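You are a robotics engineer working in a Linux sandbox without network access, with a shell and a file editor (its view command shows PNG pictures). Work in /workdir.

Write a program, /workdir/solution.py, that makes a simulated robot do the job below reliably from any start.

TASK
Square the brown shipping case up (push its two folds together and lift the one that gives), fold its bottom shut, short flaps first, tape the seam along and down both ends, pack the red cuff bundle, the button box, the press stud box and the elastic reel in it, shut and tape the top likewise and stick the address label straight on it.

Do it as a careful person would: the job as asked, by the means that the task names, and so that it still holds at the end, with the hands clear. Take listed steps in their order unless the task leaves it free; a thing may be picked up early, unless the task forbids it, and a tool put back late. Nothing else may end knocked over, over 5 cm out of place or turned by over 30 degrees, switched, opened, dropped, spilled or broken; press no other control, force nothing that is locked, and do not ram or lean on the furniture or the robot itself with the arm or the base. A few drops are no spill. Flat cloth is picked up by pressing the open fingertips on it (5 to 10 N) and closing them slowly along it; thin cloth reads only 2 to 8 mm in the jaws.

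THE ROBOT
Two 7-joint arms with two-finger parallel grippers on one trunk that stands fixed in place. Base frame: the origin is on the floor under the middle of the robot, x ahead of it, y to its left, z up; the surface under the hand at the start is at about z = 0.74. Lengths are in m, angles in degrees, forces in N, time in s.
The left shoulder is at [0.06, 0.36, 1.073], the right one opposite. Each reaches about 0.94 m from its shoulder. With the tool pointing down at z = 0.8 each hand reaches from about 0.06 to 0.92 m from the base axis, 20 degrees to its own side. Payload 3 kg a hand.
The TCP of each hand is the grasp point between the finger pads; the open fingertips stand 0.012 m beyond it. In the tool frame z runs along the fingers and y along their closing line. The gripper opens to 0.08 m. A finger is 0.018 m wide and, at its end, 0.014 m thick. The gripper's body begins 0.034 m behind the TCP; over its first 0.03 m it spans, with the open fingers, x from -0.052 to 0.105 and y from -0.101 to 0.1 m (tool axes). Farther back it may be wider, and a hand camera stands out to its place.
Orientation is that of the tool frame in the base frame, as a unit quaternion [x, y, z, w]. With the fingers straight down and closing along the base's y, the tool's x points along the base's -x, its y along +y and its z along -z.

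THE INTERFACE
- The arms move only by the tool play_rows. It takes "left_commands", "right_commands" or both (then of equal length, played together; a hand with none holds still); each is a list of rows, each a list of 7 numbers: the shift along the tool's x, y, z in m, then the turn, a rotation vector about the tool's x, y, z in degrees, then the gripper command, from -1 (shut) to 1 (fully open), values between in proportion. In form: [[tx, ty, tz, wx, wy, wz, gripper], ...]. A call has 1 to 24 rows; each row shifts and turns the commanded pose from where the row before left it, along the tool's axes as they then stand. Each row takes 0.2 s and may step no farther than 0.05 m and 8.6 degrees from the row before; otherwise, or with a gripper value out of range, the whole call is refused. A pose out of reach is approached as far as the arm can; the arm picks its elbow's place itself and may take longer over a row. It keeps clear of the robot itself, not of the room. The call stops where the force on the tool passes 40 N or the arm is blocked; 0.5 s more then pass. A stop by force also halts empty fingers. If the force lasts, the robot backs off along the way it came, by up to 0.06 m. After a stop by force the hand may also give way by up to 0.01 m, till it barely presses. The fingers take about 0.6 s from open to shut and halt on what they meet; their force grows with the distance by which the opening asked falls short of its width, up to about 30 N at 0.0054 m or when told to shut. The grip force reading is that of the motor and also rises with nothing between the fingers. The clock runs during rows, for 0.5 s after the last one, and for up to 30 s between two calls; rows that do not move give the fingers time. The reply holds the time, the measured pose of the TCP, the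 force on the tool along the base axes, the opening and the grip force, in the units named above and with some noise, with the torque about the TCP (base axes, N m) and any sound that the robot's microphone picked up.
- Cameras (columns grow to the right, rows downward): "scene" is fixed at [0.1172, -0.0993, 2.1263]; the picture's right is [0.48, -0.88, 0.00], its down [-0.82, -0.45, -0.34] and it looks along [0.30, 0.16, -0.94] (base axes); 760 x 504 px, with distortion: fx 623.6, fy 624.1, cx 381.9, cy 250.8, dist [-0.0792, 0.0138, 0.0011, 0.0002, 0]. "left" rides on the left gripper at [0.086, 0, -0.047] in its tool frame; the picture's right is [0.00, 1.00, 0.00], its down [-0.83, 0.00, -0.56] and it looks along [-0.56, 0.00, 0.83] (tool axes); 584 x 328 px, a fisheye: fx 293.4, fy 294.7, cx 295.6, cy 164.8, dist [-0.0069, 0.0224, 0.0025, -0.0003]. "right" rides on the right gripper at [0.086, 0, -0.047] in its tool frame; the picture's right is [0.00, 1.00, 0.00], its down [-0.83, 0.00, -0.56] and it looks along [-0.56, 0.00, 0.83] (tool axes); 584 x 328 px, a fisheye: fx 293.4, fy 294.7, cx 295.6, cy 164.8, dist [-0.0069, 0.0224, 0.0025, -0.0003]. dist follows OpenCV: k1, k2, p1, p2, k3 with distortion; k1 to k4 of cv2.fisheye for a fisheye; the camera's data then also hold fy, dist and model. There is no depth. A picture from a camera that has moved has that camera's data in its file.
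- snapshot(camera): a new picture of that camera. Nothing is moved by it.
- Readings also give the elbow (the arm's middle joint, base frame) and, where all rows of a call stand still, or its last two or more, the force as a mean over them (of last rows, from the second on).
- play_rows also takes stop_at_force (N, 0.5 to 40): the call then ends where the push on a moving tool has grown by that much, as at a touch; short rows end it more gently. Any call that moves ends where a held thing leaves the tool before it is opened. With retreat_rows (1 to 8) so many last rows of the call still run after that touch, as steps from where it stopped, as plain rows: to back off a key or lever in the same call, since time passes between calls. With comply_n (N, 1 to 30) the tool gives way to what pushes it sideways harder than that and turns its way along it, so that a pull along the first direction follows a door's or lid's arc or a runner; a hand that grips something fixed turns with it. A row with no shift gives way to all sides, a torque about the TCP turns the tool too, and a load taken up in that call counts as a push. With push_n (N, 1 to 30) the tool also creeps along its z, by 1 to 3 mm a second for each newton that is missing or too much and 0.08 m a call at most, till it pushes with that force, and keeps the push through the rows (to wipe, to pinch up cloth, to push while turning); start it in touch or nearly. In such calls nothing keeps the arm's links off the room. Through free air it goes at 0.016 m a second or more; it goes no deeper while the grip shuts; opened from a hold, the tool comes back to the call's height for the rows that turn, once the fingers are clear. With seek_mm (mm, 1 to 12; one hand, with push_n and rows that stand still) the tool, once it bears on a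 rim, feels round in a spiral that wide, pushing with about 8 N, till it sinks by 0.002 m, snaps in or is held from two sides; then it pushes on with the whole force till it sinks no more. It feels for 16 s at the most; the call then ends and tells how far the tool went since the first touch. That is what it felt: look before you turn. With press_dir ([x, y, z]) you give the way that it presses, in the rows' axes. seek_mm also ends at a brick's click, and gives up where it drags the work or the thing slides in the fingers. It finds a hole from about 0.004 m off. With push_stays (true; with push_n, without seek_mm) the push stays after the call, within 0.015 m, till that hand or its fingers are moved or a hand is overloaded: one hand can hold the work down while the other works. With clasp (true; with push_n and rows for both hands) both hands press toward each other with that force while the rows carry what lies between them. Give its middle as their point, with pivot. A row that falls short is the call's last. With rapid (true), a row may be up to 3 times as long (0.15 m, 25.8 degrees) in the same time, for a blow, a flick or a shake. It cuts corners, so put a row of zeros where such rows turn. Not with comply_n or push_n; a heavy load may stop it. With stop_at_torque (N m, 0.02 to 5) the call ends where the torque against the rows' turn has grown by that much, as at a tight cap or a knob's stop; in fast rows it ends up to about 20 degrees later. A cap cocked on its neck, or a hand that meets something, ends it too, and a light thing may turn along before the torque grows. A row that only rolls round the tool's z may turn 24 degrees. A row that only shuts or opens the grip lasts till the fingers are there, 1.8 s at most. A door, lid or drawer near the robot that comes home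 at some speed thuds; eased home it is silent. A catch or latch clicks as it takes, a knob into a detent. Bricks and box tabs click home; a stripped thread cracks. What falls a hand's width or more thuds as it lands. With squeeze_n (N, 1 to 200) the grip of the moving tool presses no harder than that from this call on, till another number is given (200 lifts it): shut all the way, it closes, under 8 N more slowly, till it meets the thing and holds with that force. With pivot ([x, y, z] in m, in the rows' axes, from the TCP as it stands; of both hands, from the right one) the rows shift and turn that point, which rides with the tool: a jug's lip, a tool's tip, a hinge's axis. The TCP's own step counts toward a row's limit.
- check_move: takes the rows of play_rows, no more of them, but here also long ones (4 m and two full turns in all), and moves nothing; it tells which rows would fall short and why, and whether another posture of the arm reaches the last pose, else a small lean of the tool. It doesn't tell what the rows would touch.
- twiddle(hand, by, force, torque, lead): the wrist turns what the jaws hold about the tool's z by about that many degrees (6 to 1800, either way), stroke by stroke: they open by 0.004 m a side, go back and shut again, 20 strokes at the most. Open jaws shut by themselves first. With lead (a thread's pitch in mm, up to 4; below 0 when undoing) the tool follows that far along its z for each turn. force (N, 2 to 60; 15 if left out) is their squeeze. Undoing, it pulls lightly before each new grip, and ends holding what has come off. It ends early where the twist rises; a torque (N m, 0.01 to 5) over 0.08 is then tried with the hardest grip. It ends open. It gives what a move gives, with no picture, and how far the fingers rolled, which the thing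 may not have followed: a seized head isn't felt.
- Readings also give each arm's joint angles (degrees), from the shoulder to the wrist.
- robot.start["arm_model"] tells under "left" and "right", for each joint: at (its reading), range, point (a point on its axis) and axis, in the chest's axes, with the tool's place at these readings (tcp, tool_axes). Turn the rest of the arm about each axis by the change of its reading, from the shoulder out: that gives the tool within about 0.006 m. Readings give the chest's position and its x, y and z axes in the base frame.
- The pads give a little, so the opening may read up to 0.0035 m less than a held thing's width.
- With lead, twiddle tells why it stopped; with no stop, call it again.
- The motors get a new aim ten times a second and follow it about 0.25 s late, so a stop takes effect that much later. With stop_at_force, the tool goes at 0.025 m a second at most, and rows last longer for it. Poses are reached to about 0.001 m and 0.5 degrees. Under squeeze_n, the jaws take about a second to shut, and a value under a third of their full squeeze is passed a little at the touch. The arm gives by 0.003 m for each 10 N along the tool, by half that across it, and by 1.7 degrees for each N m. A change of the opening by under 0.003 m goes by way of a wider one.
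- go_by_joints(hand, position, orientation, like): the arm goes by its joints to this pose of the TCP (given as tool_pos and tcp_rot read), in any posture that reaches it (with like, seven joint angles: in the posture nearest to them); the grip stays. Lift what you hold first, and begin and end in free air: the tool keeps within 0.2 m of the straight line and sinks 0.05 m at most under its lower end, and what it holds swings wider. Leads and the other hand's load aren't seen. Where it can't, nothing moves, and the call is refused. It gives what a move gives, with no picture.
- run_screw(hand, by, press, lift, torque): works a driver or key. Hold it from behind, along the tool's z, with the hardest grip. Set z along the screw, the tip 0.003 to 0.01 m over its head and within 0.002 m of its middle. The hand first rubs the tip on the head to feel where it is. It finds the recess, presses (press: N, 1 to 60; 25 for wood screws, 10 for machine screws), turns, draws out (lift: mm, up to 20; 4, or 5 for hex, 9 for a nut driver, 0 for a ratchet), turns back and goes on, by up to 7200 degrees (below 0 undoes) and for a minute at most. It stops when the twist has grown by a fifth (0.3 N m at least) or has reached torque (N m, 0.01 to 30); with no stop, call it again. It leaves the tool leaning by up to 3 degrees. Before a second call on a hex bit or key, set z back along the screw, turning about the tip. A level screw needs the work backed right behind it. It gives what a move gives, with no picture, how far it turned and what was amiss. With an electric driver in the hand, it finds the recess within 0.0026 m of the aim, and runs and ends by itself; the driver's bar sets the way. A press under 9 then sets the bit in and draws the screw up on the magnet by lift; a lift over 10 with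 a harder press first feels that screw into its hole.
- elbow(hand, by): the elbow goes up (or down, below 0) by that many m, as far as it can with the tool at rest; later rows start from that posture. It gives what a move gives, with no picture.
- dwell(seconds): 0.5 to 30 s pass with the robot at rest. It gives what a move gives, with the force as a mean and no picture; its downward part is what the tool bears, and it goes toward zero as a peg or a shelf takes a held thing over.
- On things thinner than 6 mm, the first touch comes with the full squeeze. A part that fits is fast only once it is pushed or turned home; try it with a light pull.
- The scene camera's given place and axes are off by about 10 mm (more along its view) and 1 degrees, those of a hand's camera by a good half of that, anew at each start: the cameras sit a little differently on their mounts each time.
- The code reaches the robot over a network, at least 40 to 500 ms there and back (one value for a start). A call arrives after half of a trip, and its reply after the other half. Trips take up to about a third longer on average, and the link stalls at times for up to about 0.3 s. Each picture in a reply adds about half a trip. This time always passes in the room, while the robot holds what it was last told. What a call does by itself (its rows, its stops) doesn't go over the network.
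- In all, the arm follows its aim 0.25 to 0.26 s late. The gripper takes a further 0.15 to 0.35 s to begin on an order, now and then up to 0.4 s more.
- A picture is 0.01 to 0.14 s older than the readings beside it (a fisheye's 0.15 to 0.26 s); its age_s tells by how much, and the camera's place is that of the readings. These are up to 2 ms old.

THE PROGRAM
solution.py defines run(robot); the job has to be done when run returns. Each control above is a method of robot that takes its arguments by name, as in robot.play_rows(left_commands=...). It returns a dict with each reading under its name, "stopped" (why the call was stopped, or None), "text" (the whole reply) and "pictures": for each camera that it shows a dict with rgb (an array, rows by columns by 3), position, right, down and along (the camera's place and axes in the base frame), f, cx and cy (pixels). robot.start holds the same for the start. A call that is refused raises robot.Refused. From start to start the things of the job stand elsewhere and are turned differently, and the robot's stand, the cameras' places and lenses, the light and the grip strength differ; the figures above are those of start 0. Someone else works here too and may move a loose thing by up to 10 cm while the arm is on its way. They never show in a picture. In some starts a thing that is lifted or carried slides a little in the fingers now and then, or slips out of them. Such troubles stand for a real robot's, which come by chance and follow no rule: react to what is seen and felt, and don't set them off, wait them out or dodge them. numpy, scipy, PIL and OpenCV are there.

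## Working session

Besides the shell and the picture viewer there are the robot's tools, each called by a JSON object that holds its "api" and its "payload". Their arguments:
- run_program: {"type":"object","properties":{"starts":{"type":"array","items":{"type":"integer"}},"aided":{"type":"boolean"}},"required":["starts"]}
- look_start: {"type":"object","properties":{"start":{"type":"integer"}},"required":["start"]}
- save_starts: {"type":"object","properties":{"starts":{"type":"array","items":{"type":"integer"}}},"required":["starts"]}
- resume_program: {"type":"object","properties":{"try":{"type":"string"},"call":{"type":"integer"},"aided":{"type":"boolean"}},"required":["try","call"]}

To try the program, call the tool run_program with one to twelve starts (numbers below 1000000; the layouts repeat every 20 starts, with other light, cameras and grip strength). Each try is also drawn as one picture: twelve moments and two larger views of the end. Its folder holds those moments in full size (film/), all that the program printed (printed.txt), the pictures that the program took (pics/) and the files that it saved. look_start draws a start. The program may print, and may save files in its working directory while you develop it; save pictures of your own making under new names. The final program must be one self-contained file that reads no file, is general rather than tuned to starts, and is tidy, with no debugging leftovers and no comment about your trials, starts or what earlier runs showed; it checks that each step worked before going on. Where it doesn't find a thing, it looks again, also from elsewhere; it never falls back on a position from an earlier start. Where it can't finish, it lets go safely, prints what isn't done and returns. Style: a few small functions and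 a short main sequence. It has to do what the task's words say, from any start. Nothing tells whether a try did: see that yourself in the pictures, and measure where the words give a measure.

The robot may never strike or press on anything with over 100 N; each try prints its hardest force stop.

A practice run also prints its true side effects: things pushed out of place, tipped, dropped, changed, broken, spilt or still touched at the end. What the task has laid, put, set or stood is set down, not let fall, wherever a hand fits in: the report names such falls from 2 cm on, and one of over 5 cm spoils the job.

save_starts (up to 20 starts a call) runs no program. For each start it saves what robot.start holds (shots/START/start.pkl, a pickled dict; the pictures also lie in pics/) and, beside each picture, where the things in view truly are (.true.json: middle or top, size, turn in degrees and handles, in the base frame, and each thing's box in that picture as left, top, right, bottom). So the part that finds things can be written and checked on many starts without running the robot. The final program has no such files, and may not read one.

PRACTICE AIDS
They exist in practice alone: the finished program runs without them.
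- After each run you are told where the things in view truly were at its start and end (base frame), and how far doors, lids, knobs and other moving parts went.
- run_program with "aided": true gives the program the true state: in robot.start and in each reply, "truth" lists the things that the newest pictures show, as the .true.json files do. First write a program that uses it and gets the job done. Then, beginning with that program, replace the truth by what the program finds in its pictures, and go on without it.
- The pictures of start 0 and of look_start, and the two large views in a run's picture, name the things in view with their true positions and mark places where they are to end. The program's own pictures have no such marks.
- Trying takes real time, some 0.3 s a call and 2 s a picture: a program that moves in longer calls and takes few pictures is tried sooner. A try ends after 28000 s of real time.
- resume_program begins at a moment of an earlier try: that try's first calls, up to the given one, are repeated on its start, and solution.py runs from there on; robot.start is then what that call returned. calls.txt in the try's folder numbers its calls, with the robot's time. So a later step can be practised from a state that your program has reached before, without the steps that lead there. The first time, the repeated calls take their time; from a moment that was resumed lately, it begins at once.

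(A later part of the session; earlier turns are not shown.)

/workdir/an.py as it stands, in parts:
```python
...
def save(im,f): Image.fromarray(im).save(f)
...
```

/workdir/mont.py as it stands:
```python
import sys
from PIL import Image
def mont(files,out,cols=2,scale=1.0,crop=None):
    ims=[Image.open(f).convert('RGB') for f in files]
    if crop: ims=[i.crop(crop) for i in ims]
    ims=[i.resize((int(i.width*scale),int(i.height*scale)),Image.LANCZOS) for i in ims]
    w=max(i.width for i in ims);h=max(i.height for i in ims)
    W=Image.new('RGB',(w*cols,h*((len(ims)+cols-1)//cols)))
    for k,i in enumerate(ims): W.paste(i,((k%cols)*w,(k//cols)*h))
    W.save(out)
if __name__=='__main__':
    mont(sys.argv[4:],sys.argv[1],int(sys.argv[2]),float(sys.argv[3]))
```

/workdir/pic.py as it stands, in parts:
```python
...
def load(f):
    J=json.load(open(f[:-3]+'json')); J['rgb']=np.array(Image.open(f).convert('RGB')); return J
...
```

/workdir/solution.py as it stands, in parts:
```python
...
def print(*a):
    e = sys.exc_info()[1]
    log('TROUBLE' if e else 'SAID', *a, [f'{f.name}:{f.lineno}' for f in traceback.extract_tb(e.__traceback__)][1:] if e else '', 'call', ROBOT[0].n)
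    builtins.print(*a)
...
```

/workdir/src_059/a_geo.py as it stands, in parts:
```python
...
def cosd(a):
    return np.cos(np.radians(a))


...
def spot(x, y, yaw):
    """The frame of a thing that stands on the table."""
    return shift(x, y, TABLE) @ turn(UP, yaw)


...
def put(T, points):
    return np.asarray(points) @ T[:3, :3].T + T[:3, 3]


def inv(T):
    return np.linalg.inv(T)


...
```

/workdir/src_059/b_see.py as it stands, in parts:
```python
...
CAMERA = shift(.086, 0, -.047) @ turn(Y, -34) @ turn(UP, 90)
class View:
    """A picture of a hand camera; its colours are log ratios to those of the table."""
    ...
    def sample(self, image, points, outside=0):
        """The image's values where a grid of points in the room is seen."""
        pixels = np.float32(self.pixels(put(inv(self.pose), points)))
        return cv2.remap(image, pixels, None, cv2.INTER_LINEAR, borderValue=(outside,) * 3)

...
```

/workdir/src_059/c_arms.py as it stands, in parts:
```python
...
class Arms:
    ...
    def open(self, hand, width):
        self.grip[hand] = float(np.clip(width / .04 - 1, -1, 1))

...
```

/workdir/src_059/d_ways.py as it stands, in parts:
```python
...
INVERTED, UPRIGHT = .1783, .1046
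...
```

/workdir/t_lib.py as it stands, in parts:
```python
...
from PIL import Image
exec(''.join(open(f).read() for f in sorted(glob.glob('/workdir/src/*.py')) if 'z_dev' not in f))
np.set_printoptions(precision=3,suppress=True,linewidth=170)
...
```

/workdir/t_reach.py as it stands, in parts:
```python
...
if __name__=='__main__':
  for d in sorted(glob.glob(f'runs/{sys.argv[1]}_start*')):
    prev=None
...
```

View /tmp/m.png

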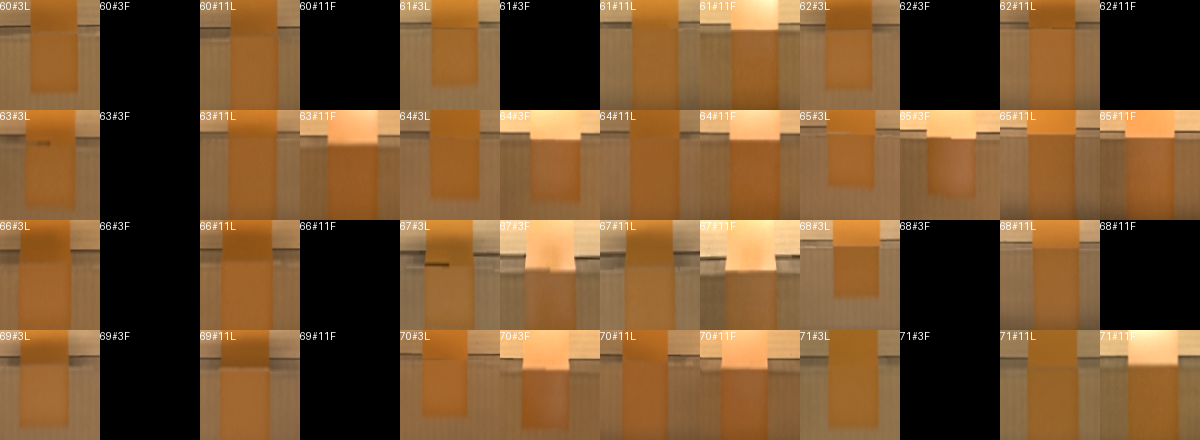

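View /workdir/runs/059_start160/film.png

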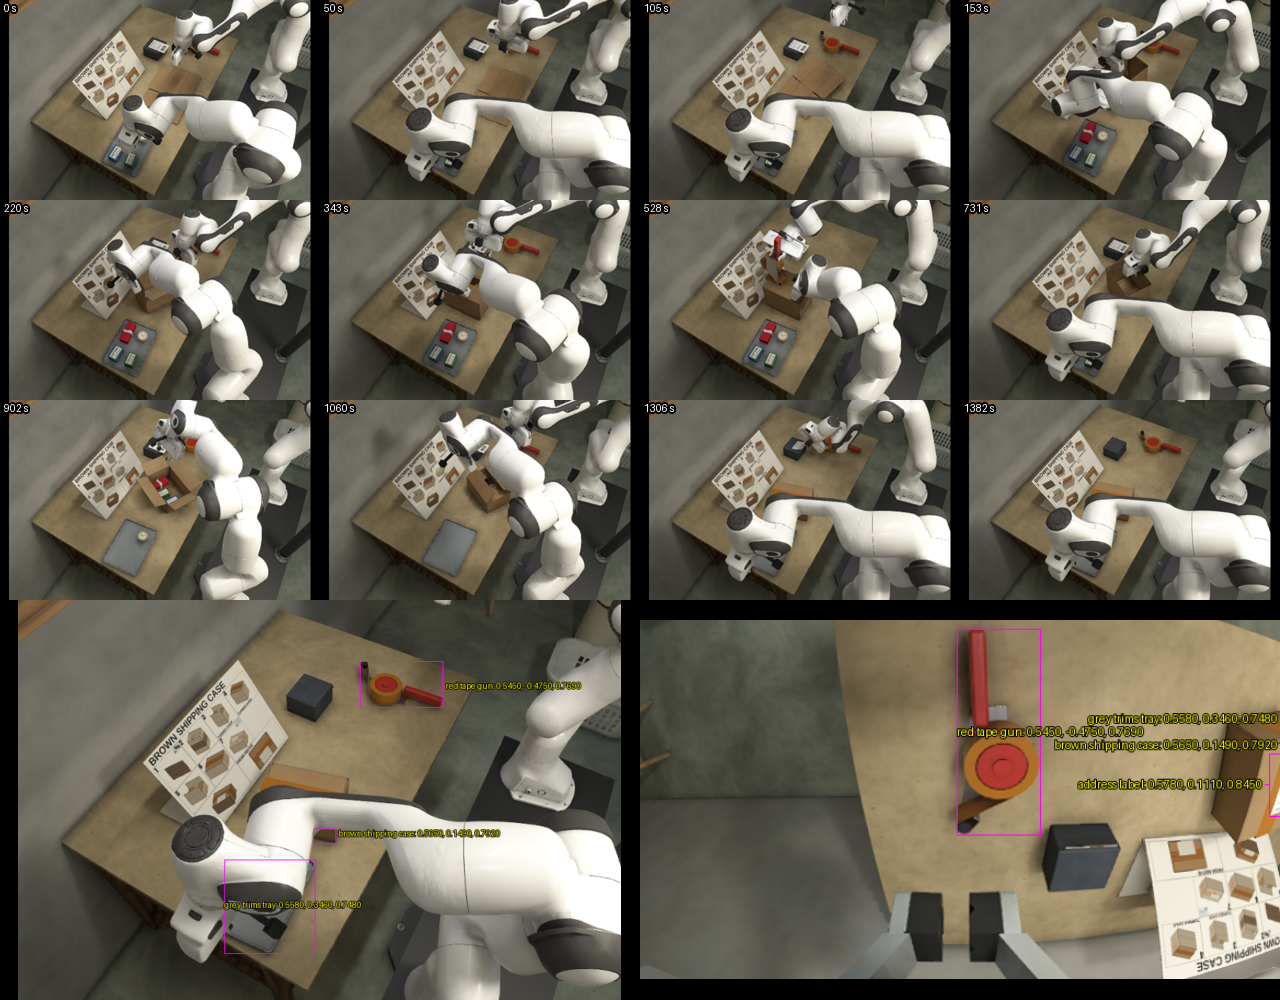

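```bash
cd /workdir; cat pic.py; ls runs/059_start160/film; ./show 059_start160 168 196 210; grep -A14 "^#3" runs/059_start160/log.txt | cut -c1-200; grep "  case \|roll" runs/059_start160/log.txt | sed -n 4,22p | cut -c1-200
```

```text
import glob,json,numpy as np
from PIL import Image
def pics(d):
    """call number -> file"""
    ns=[int(l.split()[0]) for l in open(d+'/trace.txt') if l.split()[1:2]==['snap']]
    fs=sorted((f for f in glob.glob(d+'/pics/*.png') if not f.split('/')[-1].startswith('000')),key=lambda f:int(f.split('/')[-1].split('_')[0]))
    return dict(zip(ns,fs))
def load(f):
    J=json.load(open(f[:-3]+'json')); J['rgb']=np.array(Image.open(f).convert('RGB')); return J
if __name__=='__main__':
    import sys; P=pics('runs/'+sys.argv[1]); print(*[P[int(n)] for n in sys.argv[2:]])
00_0s.png
01_50s.png
02_105s.png
03_153s.png
04_220s.png
05_343s.png
06_528s.png
07_731s.png
08_902s.png
09_1060s.png
10_1306s.png
11_1382s.png
168 378s take_gun:1448 r [ .501 -.48 1.204] F[ .9 -.9 -4.1] T.34 g.022 m49
169 384s tape_seam:1530 r [.777 .075 1.215] F[-.8 .7 -3. ] T.15 g.022 m20
170 386s tape_seam:1530 r [.768 .076 1.065] F[-.6 -.1 -3.9] T.17 g.022 m31
171 388s by_joints:568 l [.541 .061 1.11 ] F[.1 .5 .3] T.03 g.0793 m49
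172 389s hold:1567 l [.542 .063 .994] F[-.6 -1. -.2] T.02 g.0793 m42
173 390s wait:536 l [.542 .063 .994] F[-.2 .2 -.2] T.02 g.0793 m42 r [.768 .076 1.064] F[ .2 .2 -3.8] T.14 g.022 m31
174 394s press:546 l [.542 .06 .935] F[ 1.4 . 12.4] T.05 g.0783 m41
175 395s press:552 l [.542 .06 .933] F[-.8 .4 13.6] T.06 g.078 m41
176 397s press:552 l [.542 .06 .933] F[ . -.3 17.6] T.10 g.078 m41
177 398s roll:1556<<genexpr>:1576 r [.746 .075 1.066] F[ 2.1 . -5.2] T.37 g.022 m39
178 399s roll:1556<<genexpr>:1576 r [.747 .075 1.066] F[ 4.1 -.3 -3.6] T.73 g.0219 m38
179 400s roll:1556<<genexpr>:1576 r [.747 .075 1.067] F[ 4.8 -.6 -3.3] T.79 g.0226 m38
180 401s roll:1556<<genexpr>:1576 r [.747 .074 1.066] F[ 5.3 -.7 -3.6] T.79 g.0229 m38
181 402s roll:1556<<genexpr>:1576 r [.746 .075 1.067] F[ 5.4 -.1 -3.7] T.89 g.0241 m38
182 403s roll:1556<<genexpr>:1576 r [.748 .075 1.067] F[ 5.4 -.6 -4.4] T1.00 g.0252 m37
183 404s roll:1556 r [.767 .076 1.065] F[ .8 -.5 -3.9] T.09 g.0218 m31
184 406s rise:561 l [.54 .063 1.111] F[-.5 .8 -.4] T.05 g.0793 m49
185 408s put_gun_back:1457 r [.768 .075 1.206] F[-.1 1. -4.5] T.13 g.0218 m25
186 413s put_gun_back:1458 r [ .501 -.482 1.07 ] F[ .3 .3 -3.6] T.33 g.0218 m33
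187 415s put_gun_back:1458 r [ .502 -.483 .798] F[-1.3 .3 -3.2] T.28 g.0218 m26
188 417s put_gun_back:1459 r [ .501 -.484 .785] F[ .7 -.8 -3.9] T.32 g.0218 m26 touch@5
189 419s jaws:525 r [ .501 -.482 .785] F[ .1 .2 -.2] T.01 g.0516 m26
190 421s put_gun_back:1461 r [ .5 -.481 .905] F[ .4 . -.4] T.05 g.0516 m24
191 422s confirm:1033 r [ .5 -.481 .905] F[-.4 .1 -1.4] T.04 g.0516 m24
192 snap right ['confirm:1033'] 
193 424s let_go:1181 r [ .495 -.482 .954] F[ . .2 -.2] T.02 g.0516 m24
194 425s rise:561 r [ .496 -.481 1.109] F[-.9 -.6 1.1] T.07 g.0516 m36
195 429s by_joints:568 l [.61 .196 1.134] F[-.5 -.2 .5] T.03 g.0793 m65
196 431s by_joints:568 r [ .61 -.073 1.134] F[ .2 -.4 -.7] T.04 g.0516 m62
#3 tape the bottom (call 129, t 310)
  refit tray tint 0.84 [ 0.0005  0.0001 -0.    ]
  refit tape gun tint 0.97 [0.0008 0.0004 0.    ]
  best of 492: [   0.626     0.0406 -180.    ] 6 cpu 1
  best of 27: [   0.606     0.0606 -180.    ] 7 cpu 1
    fit measure [ 0.59  -0.001 60.5   89.75 ] 0.94
    edges [90. 88. 84. 45. 47.] 0.58
    edges [90. 85. 87. 45. 47.] 0.58
  case [ 0.5879 -0.0029 60.125 ] skew 90 flaps 86 46 moved 2  | 
    fit measure [   0.611    0.062 -179.75    90.125] 0.97
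    edges [89. 86. 86. 45. 44.] 0.60
    edges [89. 86. 89. 45. 44.] 0.60
  case [   0.61      0.0613 -179.875 ] skew 89 flaps 86 44 moved 4  | 
  refit tape gun tint 1.00 [0.0005 0.0005 0.25  ]
  refit tape gun tint 0.97 [ 0.0013  0.0005 -0.25  ]
  case [ 0.5882 -0.0014 60.    ] skew 90 flaps 84 -56 moved 1  | 
  case [ 0.5879 -0.0029 60.125 ] skew 90 flaps 86 46 moved 2  | 
  case [   0.61      0.0613 -179.875 ] skew 89 flaps 86 44 moved 4  | 
    roll [ 0.     6.    -0.05  -0.002] 0 [] call 177
    roll [ 0.     6.    -0.05  -0.002] 1.5 [] call 178
    roll [ 0.     6.    -0.05  -0.002] 3 [] call 179
    roll [ 0.     6.    -0.05  -0.002] 5 [] call 180
    roll [ 0.     6.    -0.05  -0.002] 8 [] call 181
    roll [ 0.     6.    -0.05  -0.002] 12 [] call 182
    roll [ 0.    6.   -0.05  0.02]  [] call 183
  case [   0.6093    0.0623 -179.625 ] skew 89 flaps 88 47 moved 1  | 
  case [   0.6093    0.0623 -179.625 ] skew 90 flaps 88 47 moved 0  | 
    roll [ 0.     6.    -0.05  -0.002] 0 [] call 236
    roll [ 0.     6.    -0.05  -0.002] 1.5 ['rip'] call 237
    roll [ 0.     6.    -0.05  -0.002] 2.5 [] call 238
    roll [ 0.     6.    -0.01  -0.002] 5.5 ['rip'] call 239
    roll [ 0.     6.    -0.01   0.004]  [] call 240
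    roll [90.     7.    -0.1    0.006]  [] call 241
    roll [90.    7.   -0.04 -0.01]  ['rip', 'rip'] call 248
```

```bash
cd /workdir; head -c 900 runs/059_start160/calls.txt; echo; ls runs/059_start160/pics | sed -n 1,14p; cat runs/059_start160/pics/$(ls runs/059_start160/pics | grep json | tail -2 | head -1); sed -n 1,75p src/b_see.py
```

```text
1 1.2 s play_rows
2 2.7 s go_by_joints
3 4.2 s go_by_joints
4 5.0 s play_rows
5 6.0 s play_rows
6 6.1 s snapshot
7 6.2 s snapshot
8 9.3 s play_rows
9 10.3 s play_rows
10 10.4 s snapshot
11 10.6 s snapshot
12 13.6 s play_rows
13 14.6 s play_rows
14 14.7 s snapshot
15 14.9 s snapshot
16 32.1 s go_by_joints
17 35.0 s go_by_joints
18 36.8 s play_rows
19 37.8 s play_rows
20 37.9 s snapshot
21 39.5 s play_rows
22 41.1 s play_rows
23 44.2 s play_rows
24 45.9 s play_rows
25 46.9 s play_rows
26 47.0 s snapshot
27 50.3 s play_rows
28 51.8 s go_by_joints
29 54.5 s go_by_joints
30 56.9 s play_rows
31 57.9 s play_rows
32 58.0 s snapshot
33 58.1 s snapshot
34 59.8 s play_rows
35 61.6 s play_rows
36 62.8 s play_rows
37 65.2 s play_rows
38 66.6 s play_rows
39 70.0 s play_rows
40 72.6 s play_rows
41 75.8 s play_rows
42 77.4 s play_rows
43 84.0 s dwell
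44 88.4 s play_rows
45 89.8 s play_rows
46 90.8 s pla
000_left.json
000_left.png
000_right.json
000_right.png
000_scene.json
000_scene.png
007_left.json
007_left.png
008_right.json
008_right.png
011_left.json
011_left.png
012_right.json
012_right.png
{"position": [0.5862, -0.1538, 1.1418], "right": [-1.0, -0.0016, 0.001], "down": [-0.0004, 0.7145, 0.6997], "along": [-0.0019, 0.6997, -0.7145], "f": 293.4, "cx": 295.6, "cy": 164.8, "fy": 294.7, "dist": [-0.0069, 0.0224, 0.0025, -0.0003], "model": "fisheye", "age_s": 0.191}

# ---------------------------------------------------------------- seeing

CAMERA = shift(.086, 0, -.047) @ turn(Y, -34) @ turn(UP, 90)


class View:
    """A picture of a hand camera; its colours are log ratios to those of the table."""

    def __init__(self, picture, hand, gap):
        self.hand, self.gap, self.rgb = hand, gap, picture['rgb']
        self.pose = np.eye(4)
        self.pose[:3] = np.c_[picture['right'], picture['down'], picture['along'], picture['position']]
        self.focal, self.centre = vec(picture['f'], picture['fy']), vec(picture['cx'], picture['cy'])
        self.lens = [*picture['dist'][::-1], 1]
        logs = np.log(cv2.GaussianBlur(self.rgb.astype(np.float32), (0, 0), .7) + 3)
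        self.colour = logs @ np.float32([[1, 0, 0], [-1, -1, 1], [0, 1, 0]])

    def correct(self, mount, table):
        self.pose, self.colour = self.pose @ mount, self.colour - table
        return self

    def pixels(self, rays):
        r = np.hypot(rays[..., :1], rays[..., 1:2]) + 1e-9
        t = np.minimum(np.arctan2(r, rays[..., 2:]), 1.4)
        return rays[..., :2] * t * np.polyval(self.lens, t * t) / r * self.focal + self.centre

    def sample(self, image, points, outside=0):
        """The image's values where a grid of points in the room is seen."""
        pixels = np.float32(self.pixels(put(inv(self.pose), points)))
        return cv2.remap(image, pixels, None, cv2.INTER_LINEAR, borderValue=(outside,) * 3)

    def weight(self, tint):
        """How much each pixel has the tint, from -1 to 1; 0 where the hand's own fingers are."""
        fingers = [np.vstack([brick((-.011, .011), (-.002, .018), (.014,)), brick((-.011, .011), (-.002, .036), (-.034,))])
                   * (1, side, 1) + (0, side * self.gap / 2, 0) for side in (1, -1)]
        hidden = draw([self.pixels(put(inv(CAMERA), finger)) for finger in fingers], self.rgb.shape[:2])
        return np.float32(np.clip(tint(*np.moveaxis(self.colour, -1, 0)), -1, 1) * (hidden == 0))


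def plane(height, cell, xs=(.15, 1.15), ys=(-.8, .8)):
    x, y = np.mgrid[xs[0]:xs[1]:cell, ys[0]:ys[1]:cell]
    return np.dstack([x, y, np.full_like(x, TABLE + height)])


def table_colour(views):
    found = np.vstack([v.sample(v.colour, plane(0, .01, (.55, .72), (-.6, .6)), 99).reshape(-1, 3) for v in views])
    found = found[found[:, 2] < 6]
    colour = np.median(found, 0)
    for _ in range(10):
        colour = found[np.hypot(*(found - colour)[:, :2].T) < .035].mean(0)
    return colour


def landmarks(view, table):
    """Rays to the picture's features, whether they lie on bare table, and their descriptors."""
    grid = plane(0, .0012)
    grey = cv2.createCLAHE(3, (4, 4)).apply(cv2.cvtColor(view.rgb, cv2.COLOR_RGB2GRAY))
    seen = view.sample(cv2.erode(np.full_like(grey, 255), np.ones((9, 9)), borderValue=0), grid)
    keys, descriptors = cv2.SIFT_create(2000, contrastThreshold=.015).detectAndCompute(view.sample(grey, grid), seen)
    points = grid[0, 0] + .0012 * np.array([[k.pt[1] - .25, k.pt[0] - .25, 0] for k in keys])
    strange = cv2.dilate(np.hypot(*(cv2.blur(view.colour, (3, 3)) - table).T[:2]).T, np.ones((9, 9)))
    rays = put(inv(view.pose), points)
    return np.c_[rays / np.linalg.norm(rays, axis=1)[:, None], view.sample(strange, points[None])[0] < .07], descriptors


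def calibrate(views, tables):
    """Each camera's true place on its mount: rays to one feature must meet, on bare table at its height."""
    marks = [landmarks(v, tables[v.hand]) for v in views]
    pairs = np.array([[i, j, *marks[i][0][m.queryIdx], *marks[j][0][m.trainIdx]]
                      for i in range(len(views)) for j in range(i)
                      for m, n in cv2.BFMatcher().knnMatch(marks[i][1], marks[j][1], k=2) if m.distance < .8 * n.distance])

    def mounts(x):
```

```bash
cd /workdir; cat > t_walls.py <<'E'
"""python t_walls.py RUN -> /tmp/w.png: per try, both end walls before packing (bottom tape), and at the end (top tape, label)."""
import sys,glob,json
src=''.join(open(f).read() for f in sorted(glob.glob('/workdir/src/*.py')) if 'z_dev' not in f); exec(src)
from PIL import Image,ImageDraw
import pic
rows=[]
for d in sorted(glob.glob(f'runs/{sys.argv[1]}_start*')):
    if len(sys.argv)>2 and d[-3:] not in sys.argv[2:]: continue
    fs=sorted((f for f in glob.glob(d+'/pics/*.png') if 'scene' not in f and '/000_' not in f),key=lambda f:int(f.split('/')[-1].split('_')[0]))
    def tool(f):
        J=json.load(open(f[:-3]+'json')); T=np.eye(4); T[:3]=np.c_[J['right'],J['down'],J['along'],J['position']]; return T@inv(CAMERA)
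    T=[tool(f) for f in fs]; num=[int(f.split('/')[-1].split('_')[0]) for f in fs]
    pairs=[k for k in range(len(fs)-1) if 'left' in fs[k] and 'right' in fs[k+1] and num[k+1]==num[k]+1]
    over=[k for k in pairs if abs(T[k][2,2]+cosd(10))<.006 and T[k][2,3]>1.09]
    first=next((k for k in range(len(fs)) if 'left' in fs[k] and k not in pairs and T[k][2,3]<.9),len(fs))
    chosen=[[k for k in over if k<first][-2],over[-1]]; tiles=[]
    for n,k in enumerate(chosen):
        for j in (0,1):
            v=View(pic.load(fs[k+j]),'left',.05); a=T[k+j][:3,0]*(1,1,0); a/=np.linalg.norm(a)
            mid=(T[k][:3,3]+T[k+1][:3,3])/2; F=spot(*mid[:2],np.degrees(np.arctan2(a[1],a[0])))
            if n==0: z,y=np.mgrid[.125:-.02:-.001,-.075:.075:.001]; P=np.dstack([z*0+.1135,y,z])
            else:
                z,y=np.mgrid[-.2:.19:.0027,-.11:.11:.00147]; P=np.dstack([.1135+np.minimum(z,0),y,UPRIGHT-np.maximum(z,0)])
            t=v.sample(v.rgb,put(F,P)); t=np.uint8(np.clip(t*(140/np.median(t[...,0])),0,255))
            im=Image.fromarray(t).resize((150,145)); ImageDraw.Draw(im).text((0,0),f"{d[-3:]} {'bottom' if n==0 else 'end'}"); tiles.append(np.array(im))
    rows.append(np.hstack(tiles))
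while len(rows)%2: rows.append(rows[0]*0)
Image.fromarray(np.vstack([np.hstack(rows[i:i+2]) for i in range(0,len(rows),2)])).save('/tmp/w.png')
E
python t_walls.py 059
```

```text
(no output)
```

View /tmp/w.png

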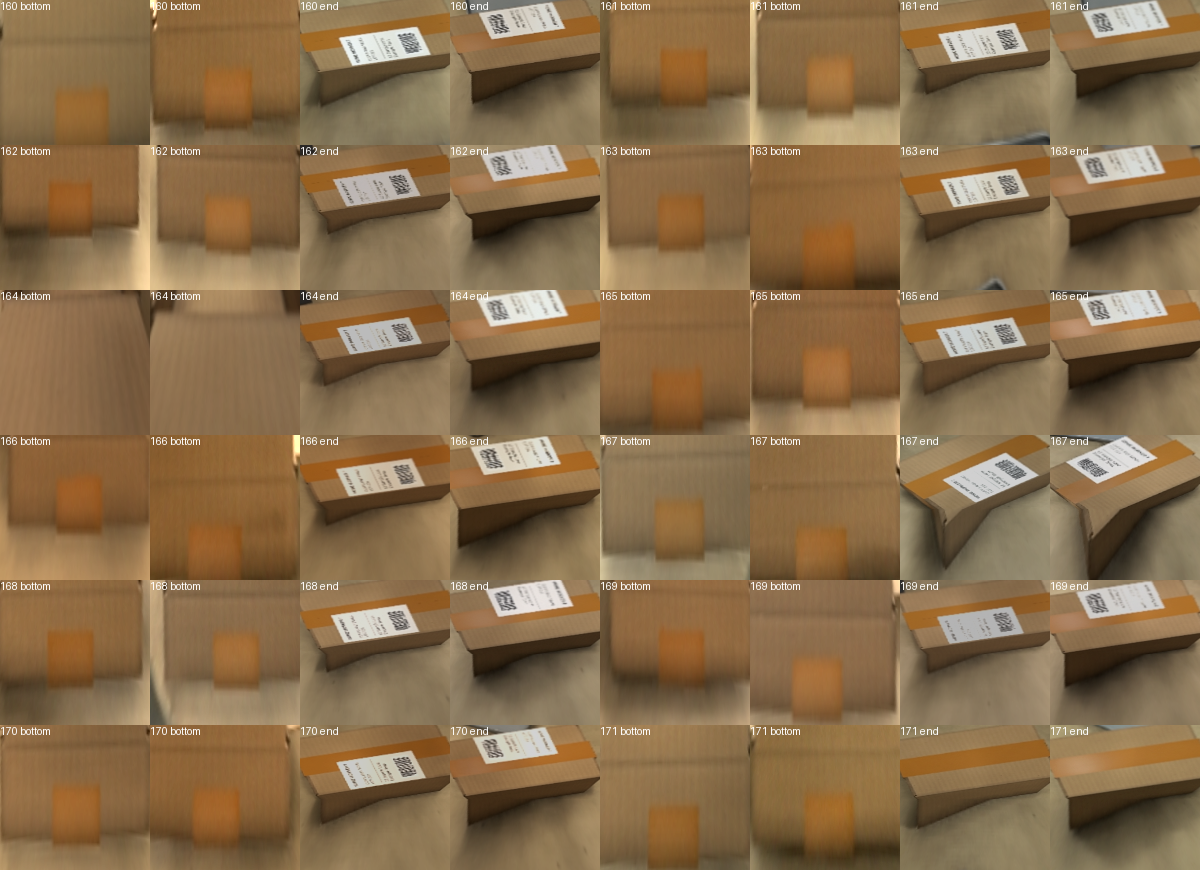

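```bash
cd /workdir; ls runs/059_start171/pics | grep png | tail -8; ls runs/059_start171/pics | grep -c png; ls runs/059_start168/pics | grep -c png; ./show 059_start171 565 590 170; tail -4 runs/059_start171/log.txt; python mont.py /tmp/m.png 2 1 $(ls runs/059_start171/pics/*.png | grep -v scene | tail -6)
```

```text
574_right.png
585_left.png
586_right.png
595_right.png
603_right.png
637_left.png
639_right.png
642_scene.png
83
138
565 1354s press:552 l [ .556 -.006 .86 ] F[-.9 1.8 6.8] T.11 g.0307 m66
566 1355s press:552 l [ .556 -.006 .86 ] F[-1.8 1.4 8.6] T.12 g.0307 m66
567 1357s press_label:1755 l [ .556 -.006 .903] F[ .7 -1.3 .7] T.03 g.0305 m65
568 1358s press_label:1749 l [ .519 -.015 .904] F[ .9 -.2 .5] T.04 g.0305 m64
569 1360s wait:536 l [ .519 -.015 .904] F[ . -.1 .4] T.05 g.0305 m65 r [ .451 -.52 1.14 ] F[ .8 .7 -.7] T.03 g.0086 m40
570 1362s press:546 l [ .518 -.016 .86 ] F[-.1 .8 .1] T.04 g.0305 m64
571 1364s press:552 l [ .519 -.016 .859] F[-3.3 1.2 5.7] T.02 g.0308 m64
572 1366s press:552 l [ .519 -.016 .859] F[-2.9 -.3 8.3] T.11 g.0308 m64
573 1367s press_label:1755 l [ .519 -.016 .904] F[ .2 .1 -.2] T.05 g.0306 m65
574 1369s rise:561 l [ .518 -.015 1.112] F[1.4 .6 .4] T.02 g.0306 m58
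575 1372s by_joints:568 l [.56 .092 1.11 ] F[-1. -.5 -.6] T.02 g.0306 m59
576 1375s by_joints:568 r [ .56 -.179 1.11 ] F[ .3 -.6 .4] T.04 g.0086 m54
577 1376s inspect_label:1760 l [.56 .092 1.11 ] F[-.3 .6 .4] T.01 g.0306 m59 r [ .56 -.179 1.11 ] F[-.5 -.2 .1] T.01 g.0086 m54
578 snap left ['inspect_label:1760'] 
579 snap right ['inspect_label:1760'] 
580 1380s by_joints:568 l [.45 .52 1.14] F[-.6 -.2 -1. ] T.04 g.0306 m41
581 1383s by_joints:568 r [ .45 -.521 1.14 ] F[.6 .5 . ] T.01 g.0086 m40
582 snap scene [] 
  refit address label tint -0.84 [  0.047    0.0752 -21.    ]
    fit inspect_label [ 0.559 -0.007 14.625] 0.96
SAID The case is packed, taped and labelled.  call 581
end 581 1382.8 grip 0.0 0.1
```

View /tmp/m.png

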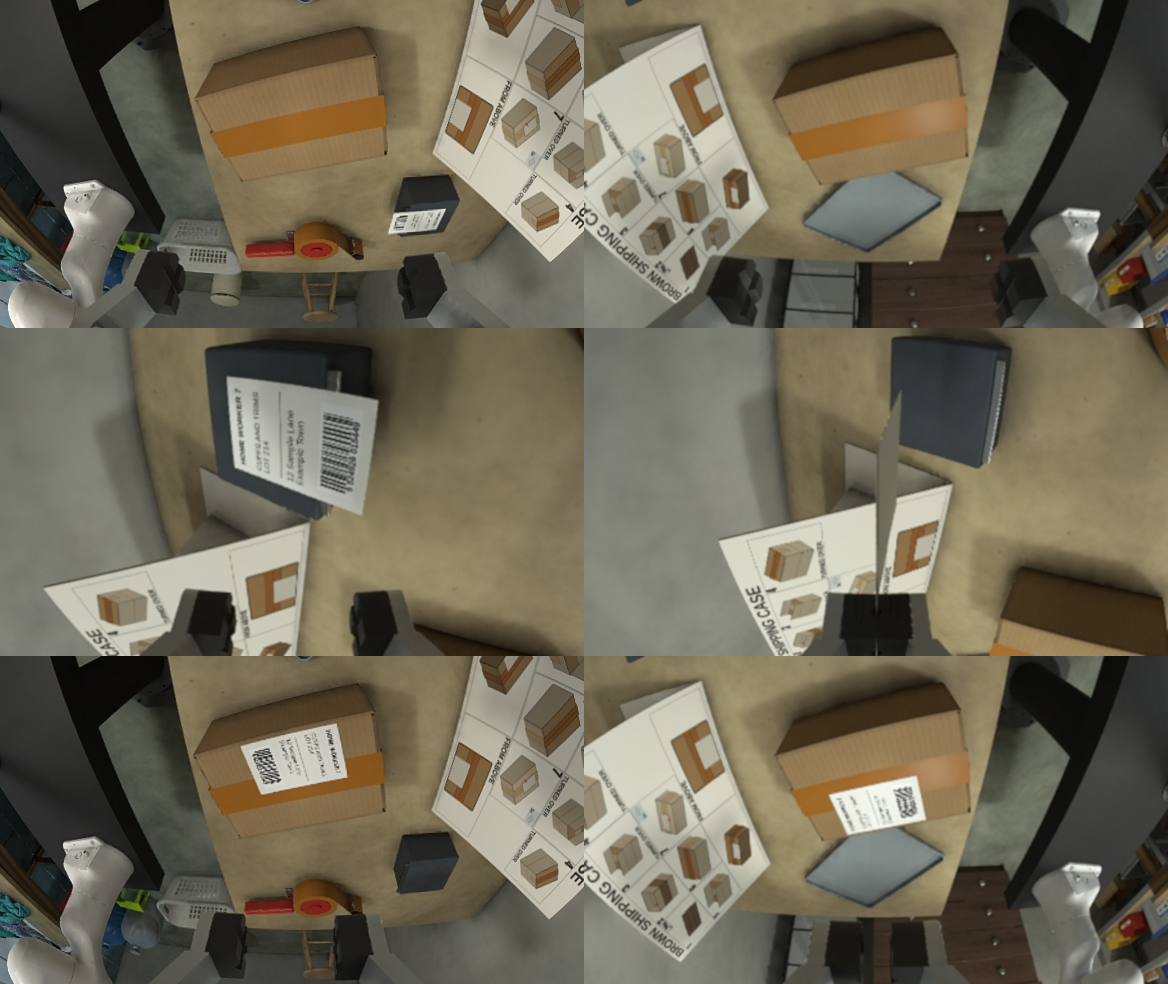

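```bash
cd /workdir; sed -i 's/num\[k+1\]==num\[k\]+1/num[k+1]<=num[k]+2/' t_walls.py; sed -n 75,313p src/b_see.py; for r in 054 056 059; do echo $r $(grep -l "passed its limit" runs/${r}_start*/trace.txt | wc -l) $(grep -h "passed its limit" runs/${r}_start*/trace.txt | awk '{print $3}' | sort | uniq -c); done
```

```text
    def mounts(x):
        return {hand: shift(m[:3]) @ turn(m[3:], 1) for hand, m in zip(HANDS, x.reshape(2, 6))}

    def meet(x, pairs):
        mount = mounts(x)
        A, B = np.array([v.pose @ mount[v.hand] for v in views])[pairs[:, :2].T.astype(int)]
        a, b = np.einsum('nij,nj->ni', A[:, :3, :3], pairs[:, 2:5]), np.einsum('nij,nj->ni', B[:, :3, :3], pairs[:, 6:9])
        n, base = np.cross(a, b), B[:, :3, 3] - A[:, :3, 3]
        sine = np.linalg.norm(n, axis=1) + 1e-9
        return (base * n).sum(1) / sine, A[:, 2, 3] + a[:, 2] * (np.cross(base, b) * n).sum(1) / sine ** 2 - TABLE, sine

    x, spread = np.zeros(12), np.tile([.006] * 3 + [.6] * 3, 2)
    for gate in (.02, .006, .003):
        miss, height, sine = meet(x, pairs)
        good = (abs(miss) < gate) & (sine > .15) & (abs(height - .1) < .15)
        kept, bare = pairs[good], (pairs[:, 5] * pairs[:, 9] * (abs(height) < 2 * gate))[good]

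        def errors(x):
            miss, height, sine = meet(x, kept)
            return np.r_[miss / gate * 4, height * sine * bare / gate * 3, x / spread]
        x = least_squares(errors, x, x_scale=spread, loss='soft_l1').x
    return mounts(x)


def brick(xs, ys, zs):
    return np.array([[x, y, z] for x in xs for y in ys for z in zs], float)


def drum(x, y, radius, zs):
    return np.array([[x + radius * cosd(a), y + radius * sind(a), z] for a in range(0, 360, 15) for z in zs])


def card(r, b, _):
    t = 6.5 * r - 5.1 * b
    return np.where((t < -1.1) | (.62 * r + .78 * b > .2), -.1, 2.2 * t - 1.1)


def red(r, b, _):
    return np.minimum(5 * (r - .45), 6 * (b + .15))


def ruddy(r, b, light):
    return 10 * (r + .1 * light - .15)


def neutral(r, b, _):
    return 10 * (b - .13)


def white(r, b, light):
    return np.minimum(4 * (light + .1), 14 * (b - .14))


class Thing:
    """What a thing looks like: convex solids of one tint, on average the least at least. It is sought at a height
    and at some yaws."""

    def __init__(self, name, tint, solids, height, yaws, least=.1):
        self.name, self.tint, self.solids, self.height, self.yaws, self.least = name, tint, solids, height, yaws, least


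ALL_ROUND = range(-90, 90, 5)
FLAT = Thing('shipping case', card, [brick((-.107, .259), (-.125, .125), (0, .009))], .008, range(-150, -20, 3))
GUN = Thing('tape gun', red, [drum(.036, .0095, .035, (.0535,)), brick((-.151, -.026), (-.026, -.0095), (.012, .046))], .05, range(-90, 90, 4))
LABEL = Thing('address label', white, [brick((-.057, .057), (-.038, .038), (.075,))], .075, range(-80, 80, 4))
TRAY = Thing('tray', neutral, [brick((-.1, .1), (-.135, .135), (0, .016))], .012, ALL_ROUND)
LEAFLET = Thing('leaflet', white, [brick((0, .05), (-.21, .21), (0,))], 0, range(-40, 40, 2))
CUFFS = Thing('red cuff bundle', red, [brick((-.056, .056), (-.025, .025), (.004, .04))], .035, ALL_ROUND)
BUTTONS = Thing('button box', lambda r, b, _: 5 * (b - r - .75), [brick((-.0375, .0375), (-.024, .024), (.004, .04))], .035, ALL_ROUND, -.72)
STUDS = Thing('press stud box', lambda r, b, _: 6 * (-r - b - .02), [brick((-.033, .033), (-.022, .022), (.004, .044))], .04, ALL_ROUND, -.72)
REEL = Thing('elastic reel', white, [drum(0, 0, .0178, (.048,))], .048, [0], -.99)
HANDLE = Thing('handle', ruddy, [brick((-.062, .062), (-.014, .014), (.03,))], .03, ALL_ROUND)
GUN_PARTS = [GUN.solids[1], drum(.036, .0095, .055, (.004, .054)), vec(*brick((.078,), (.045,), (.005, .053)), *brick((.152,), (-.05,), (.005, .053)))]
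GUN_PLATE = vec(*brick((-.04, .062), (-.034, .022), (0,)), (.146, -.05, 0))


def draw(outlines, shape):
    image = np.zeros(shape, np.uint8)
    for outline in outlines:
        cv2.fillConvexPoly(image, cv2.convexHull(np.int32(np.round(outline * 16))), 255, cv2.LINE_AA, 4)
    return image


def search(views, thing, allowed):
    """The best match for the thing's outline in a map of the table, and how clear that match is (up to 2)."""
    cell, grid = .004, plane(thing.height, .004)
    maps = np.array([v.sample(v.weight(thing.tint), grid, np.nan) for v in views])
    chart = np.float32(np.nansum(maps, 0) / np.maximum(np.isfinite(maps).sum(0), 1))
    if thing is not REEL:
        chart = cv2.morphologyEx(chart, cv2.MORPH_CLOSE, cv2.getStructuringElement(cv2.MORPH_ELLIPSE, (13, 13)))
    half, mask = int(max(np.hypot(*s.T[:2]).max() for s in thing.solids) / cell) + 6, allowed(grid)
    best = (-9, None)
    for yaw in thing.yaws:
        inside = np.float32(draw([put(turn(UP, yaw), s)[:, 1::-1] / cell + half for s in thing.solids], (2 * half + 1,) * 2))
        ring = cv2.dilate(inside, cv2.getStructuringElement(cv2.MORPH_ELLIPSE, (7, 7))) - inside
        match = np.where(mask, cv2.filter2D(chart, -1, inside / inside.sum() - ring / ring.sum()), -9)
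        if match.max() > best[0]:
            best = (match.max(), vec(*grid.reshape(-1, 3)[match.argmax(), :2], yaw))
    return best


def climb(score, x, steps, halvings):
    """Changes one number of x at a time, by ever smaller steps, for as long as the score grows."""
    best, steps = score(x), np.diag(steps)
    for _ in range(halvings):
        for _ in range(10):
            before = best
            for step in (*steps, *-steps):
                trial = score(x + step)
                if trial > best:
                    best, x = trial, x + step
            if best is before:
                break
        steps = steps / 2
    return x, best


def fit(views, tint, solids, x, steps, slack=.03):
    """Adjusts x until the silhouette of solids(x) covers the tint best; also gives the mean tint in it."""
    corners, windows = np.vstack(solids(x)), []
    middle = (corners.max(0) + corners.min(0)) / 2
    for view in views:
        eye = view.pose[:3, 3]
        axes = Rotation.align_vectors([middle - eye], [UP])[0].as_matrix()
        seen = (corners - eye) @ axes
        span = min(2., ((abs(seen[:, :2]).max(1) + slack) / np.maximum(seen[:, 2], .02)).max())
        across, down = np.meshgrid(*[np.linspace(-span, span, 401)] * 2)
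        weight = view.sample(view.weight(tint), eye + np.dstack([across, down, np.ones_like(down)]) @ axes.T)
        windows.append((eye, axes, 200 / span, weight))

    def cover(x):
        total, area, parts = 0, 0, solids(x)
        for eye, axes, scale, weight in windows:
            seen = [(s - eye) @ axes for s in parts]
            image = draw([s[:, :2] / np.maximum(s[:, 2:], .02) * scale + 200 for s in seen], weight.shape)
            total += cv2.sumElems(cv2.multiply(weight, image, dtype=cv2.CV_32F))[0]
            area += cv2.sumElems(cv2.multiply(abs(weight), image, dtype=cv2.CV_32F))[0]
        return total, total / max(area, 5000)

    x, (_, mean) = climb(cover, x, steps, 6)
    return x, mean


def edge_points(bricks):
    """Points along all edges of the bricks, and for each its edge's direction."""
    corners = np.array(bricks)
    first, last = np.array([(i, i + bit) for bit in (1, 2, 4) for i in range(8) if not i & bit]).T
    along = (corners[:, last] - corners[:, first]).reshape(-1, 1, 3)
    points = corners[:, first].reshape(-1, 1, 3) + np.linspace(.04, .96, 16)[:, None] * along
    return points, np.broadcast_to(along, points.shape)


def in_sight(eye, points, bricks):
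    seen = np.ones(points.shape[:-1], bool)
    for corners in bricks:
        sides = corners[[4, 2, 1]] - corners[0]
        margin = .0003 / np.linalg.norm(sides, axis=1)
        start, end = ((p - corners[0]) @ inv(sides) for p in (eye, points))
        crossings = (np.array([margin, 1 - margin])[:, None, None] - start) / (end - start + 1e-12)
        seen &= crossings.min(0).max(-1) > np.minimum(crossings.max(0).min(-1), 1)
    return seen


def fit_edges(views, bricks, x, steps):
    """Adjusts x until the visible edges of bricks(x) lie on the pictures' edges; also gives how well (0 to 1)."""
    guess, steps = x, np.array(steps)
    for blur in (4, 2, 1):
        (points, along), probes = edge_points(bricks(x)), []
        for view in views:
            seen = in_sight(view.pose[:3, 3], points, bricks(x)) & (view.sample(view.weight(lambda *_: 1), points) > .99)
            ends = [view.pixels(put(inv(view.pose), p[seen])) for p in (points, points + .02 * along)]
            normals = (ends[1] - ends[0])[:, ::-1] * (1, -1)
            image = cv2.GaussianBlur(np.log(view.rgb + np.float32(10)), (0, 0), blur) * blur
            probes += [(view, seen, normals, np.gradient(image, axis=1), np.gradient(image, axis=0))] * bool(seen.any())

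        def match(x):
            points, total, length = edge_points(bricks(x))[0], 0, 1e-9
            for view, seen, normals, *slopes in probes:
                weight, at = np.hypot(*normals.T) + 1e-9, points[seen][None]
                across = sum(view.sample(slope, at)[0] * normal[:, None] for slope, normal in zip(slopes, normals.T))
                contrast = np.linalg.norm(across, axis=1) / weight
                total, length = total + weight @ (contrast / (contrast + .1)), length + weight.sum()
            return total / length - 2e-4 * (((x - guess) / steps) ** 2).sum()
        x, worth = climb(match, x, steps * blur / 4, 3)
    return x, worth


def refit(views, thing, frame):
    """The thing's frame near a guess, and the mean tint in its silhouette there."""
    x, tint = fit(views, thing.tint, lambda x: [put(spot(*x), s) for s in thing.solids], planar(frame), (.004, .004, 4))
    return spot(*x), tint


def locate(views, thing, allowed):
    """The thing's frame on the table, or None where these views don't show it."""
    clear, x = search(views, thing, allowed)
    if thing is LEAFLET:
        return spot(*x) if clear > .35 else None
    return refit(views, thing, spot(*x))[0] if clear > .55 else None


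def resting(roll, pitch):
    """The gun's frame when it lies rolled over and pitched by these angles, with its handle over the origin."""
    T = turn(Y, -pitch) @ turn(X, roll) @ shift(.0885, .0178, 0)
    return shift(0, .029 * sind(roll), -put(T, np.vstack([*GUN_PARTS, GUN_PLATE]))[:, 2].min()) @ T


RESTS = {0: resting(0, 0), 180: resting(180, 0), -90: resting(-90, 22), 90: resting(90, 6.6)}


def locate_fallen_gun(views, allowed):
    """Its frame, and how far it has rolled over. The handle and the tape tell that; the shiny plate only hides them."""
    weights = [view.weight(ruddy) for view in views]

    def cover(x):
        total, area = 0, 1
        for view, weight in zip(views, weights):
            seen = inv(view.pose) @ spot(*x[:3]) @ RESTS[x[3]]
            parts, plate = (draw([view.pixels(put(seen, s)) for s in solids], weight.shape) for solids in (GUN_PARTS, [GUN_PLATE]))
            covered = weight[parts > np.maximum(127, plate * (inv(seen)[2, 3] < 0))]
            total, area = total + covered.sum(), area + abs(covered).sum()
        return total, total / area
    x, y, yaw = search(views, HANDLE, allowed)[1]
    x, (_, tint) = max((climb(cover, vec(x, y, yaw + back, roll), (.008, .008, 5, 0), 4) for back in (0, 180) for roll in RESTS),
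                       key=lambda found: found[1])
    check(tint > .3, 'I cannot find the tape gun')
    return spot(*x[:3]) @ RESTS[x[3]], x[3]


def near(T, radius):
    return lambda grid: np.hypot(*(grid - T[:3, 3]).T[:2]).T < radius


def front_edge(views):
    """How far ahead the table begins."""
    grid = plane(0, .004, ys=(-.5, .5))
    bare = np.array([v.sample(v.weight(lambda r, b, light: np.minimum(.1 - np.hypot(r, b), light + .5)), grid, np.nan) for v in views])
    share = (bare > 0).sum((0, 2)) / np.maximum(np.isfinite(bare).sum((0, 2)), 1)
    return grid[np.argmax(np.convolve(np.minimum(share, .3), [1] * 8 + [-1] * 8, 'same')[:130]), 0, 0]
054 1 2 peel_label:1592<label:1578 3 peel_label:1593<label:1578 5 to
056 0
059 2 2 jaws:525<shut:531
```

```bash
cd /workdir; ./mk final; python - <<'E'
import ast,re,collections
s=open('solution.py').read(); t=ast.parse(s)
names=collections.Counter(re.findall(r'[A-Za-z_][A-Za-z_0-9]*',s))
defs=[n.name for n in ast.walk(t) if isinstance(n,(ast.FunctionDef,ast.ClassDef))]+[x.id for n in t.body if isinstance(n,ast.Assign) for tt in n.targets for x in ast.walk(tt) if isinstance(x,ast.Name)]
print('unused',[d for d in defs if names[d]<2])
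print('longest line',max(map(len,s.split('\n'))), 'longest functions',sorted(((n.end_lineno-n.lineno+1,n.name) for n in ast.walk(t) if isinstance(n,ast.FunctionDef)),reverse=True)[:8])
E
grep -n "truth\|open(\|pickle\|print(" solution.py | grep -v "arms.open\|self.open\|def open"; grep -n "#" solution.py | cut -c1-170
```

```text
1809 lines
unused []
longest line 151 longest functions [(31, 'open_case'), (29, 'calibrate'), (26, 'tape_seam'), (25, 'stand_case'), (25, 'square_case'), (25, 'right_gun'), (24, 'spot_for'), (24, 'fit')]
1796:            print(f'Trying to {name}: {trouble}')
1808:    print('Not done: ' + ', '.join(name for name, *_ in left) if left else 'The case is packed, taped and labelled.')
29:# ---------------------------------------------------------------- geometry (a pose is a 4 x 4 matrix)
96:# ---------------------------------------------------------------- seeing
409:# ---------------------------------------------------------------- the arms
461:    value = value - 30 * np.maximum(abs(later[:, 4]) - 1.6, 0)  # the robot finds no path into a flipped wrist
618:# ---------------------------------------------------------------- the case, and the hands' ways round it
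619:# The case's frame lies on the table under its middle, with x along the seam. A side's frame is turned so
620:# that x points out of that wall. A flap's angle is 0 when it stands up and 90 when it is shut.
771:# Each item's width and height, and its place in the case along and across the seam.
793:# The gun's frame lies in its roller; the tape runs along the case's +x.
841:# The label's frame has x along it, away from the end that is held. That third of it is bent up at CREASE.
871:# ---------------------------------------------------------------- choosing where to work
956:# ---------------------------------------------------------------- knowing where things are, and moving the case
1185:# ---------------------------------------------------------------- squaring up
1332:# ---------------------------------------------------------------- flaps
1423:# ---------------------------------------------------------------- taping
1625:# ---------------------------------------------------------------- packing and labelling
1656:        arms.jaws('left', .08)  # draws a neighbour aside
1713:        lay_label(arms, lifted(target(bench.case), .02), .03)  # with an empty hand, to be sure of its reach
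1765:# ---------------------------------------------------------------- the job
```

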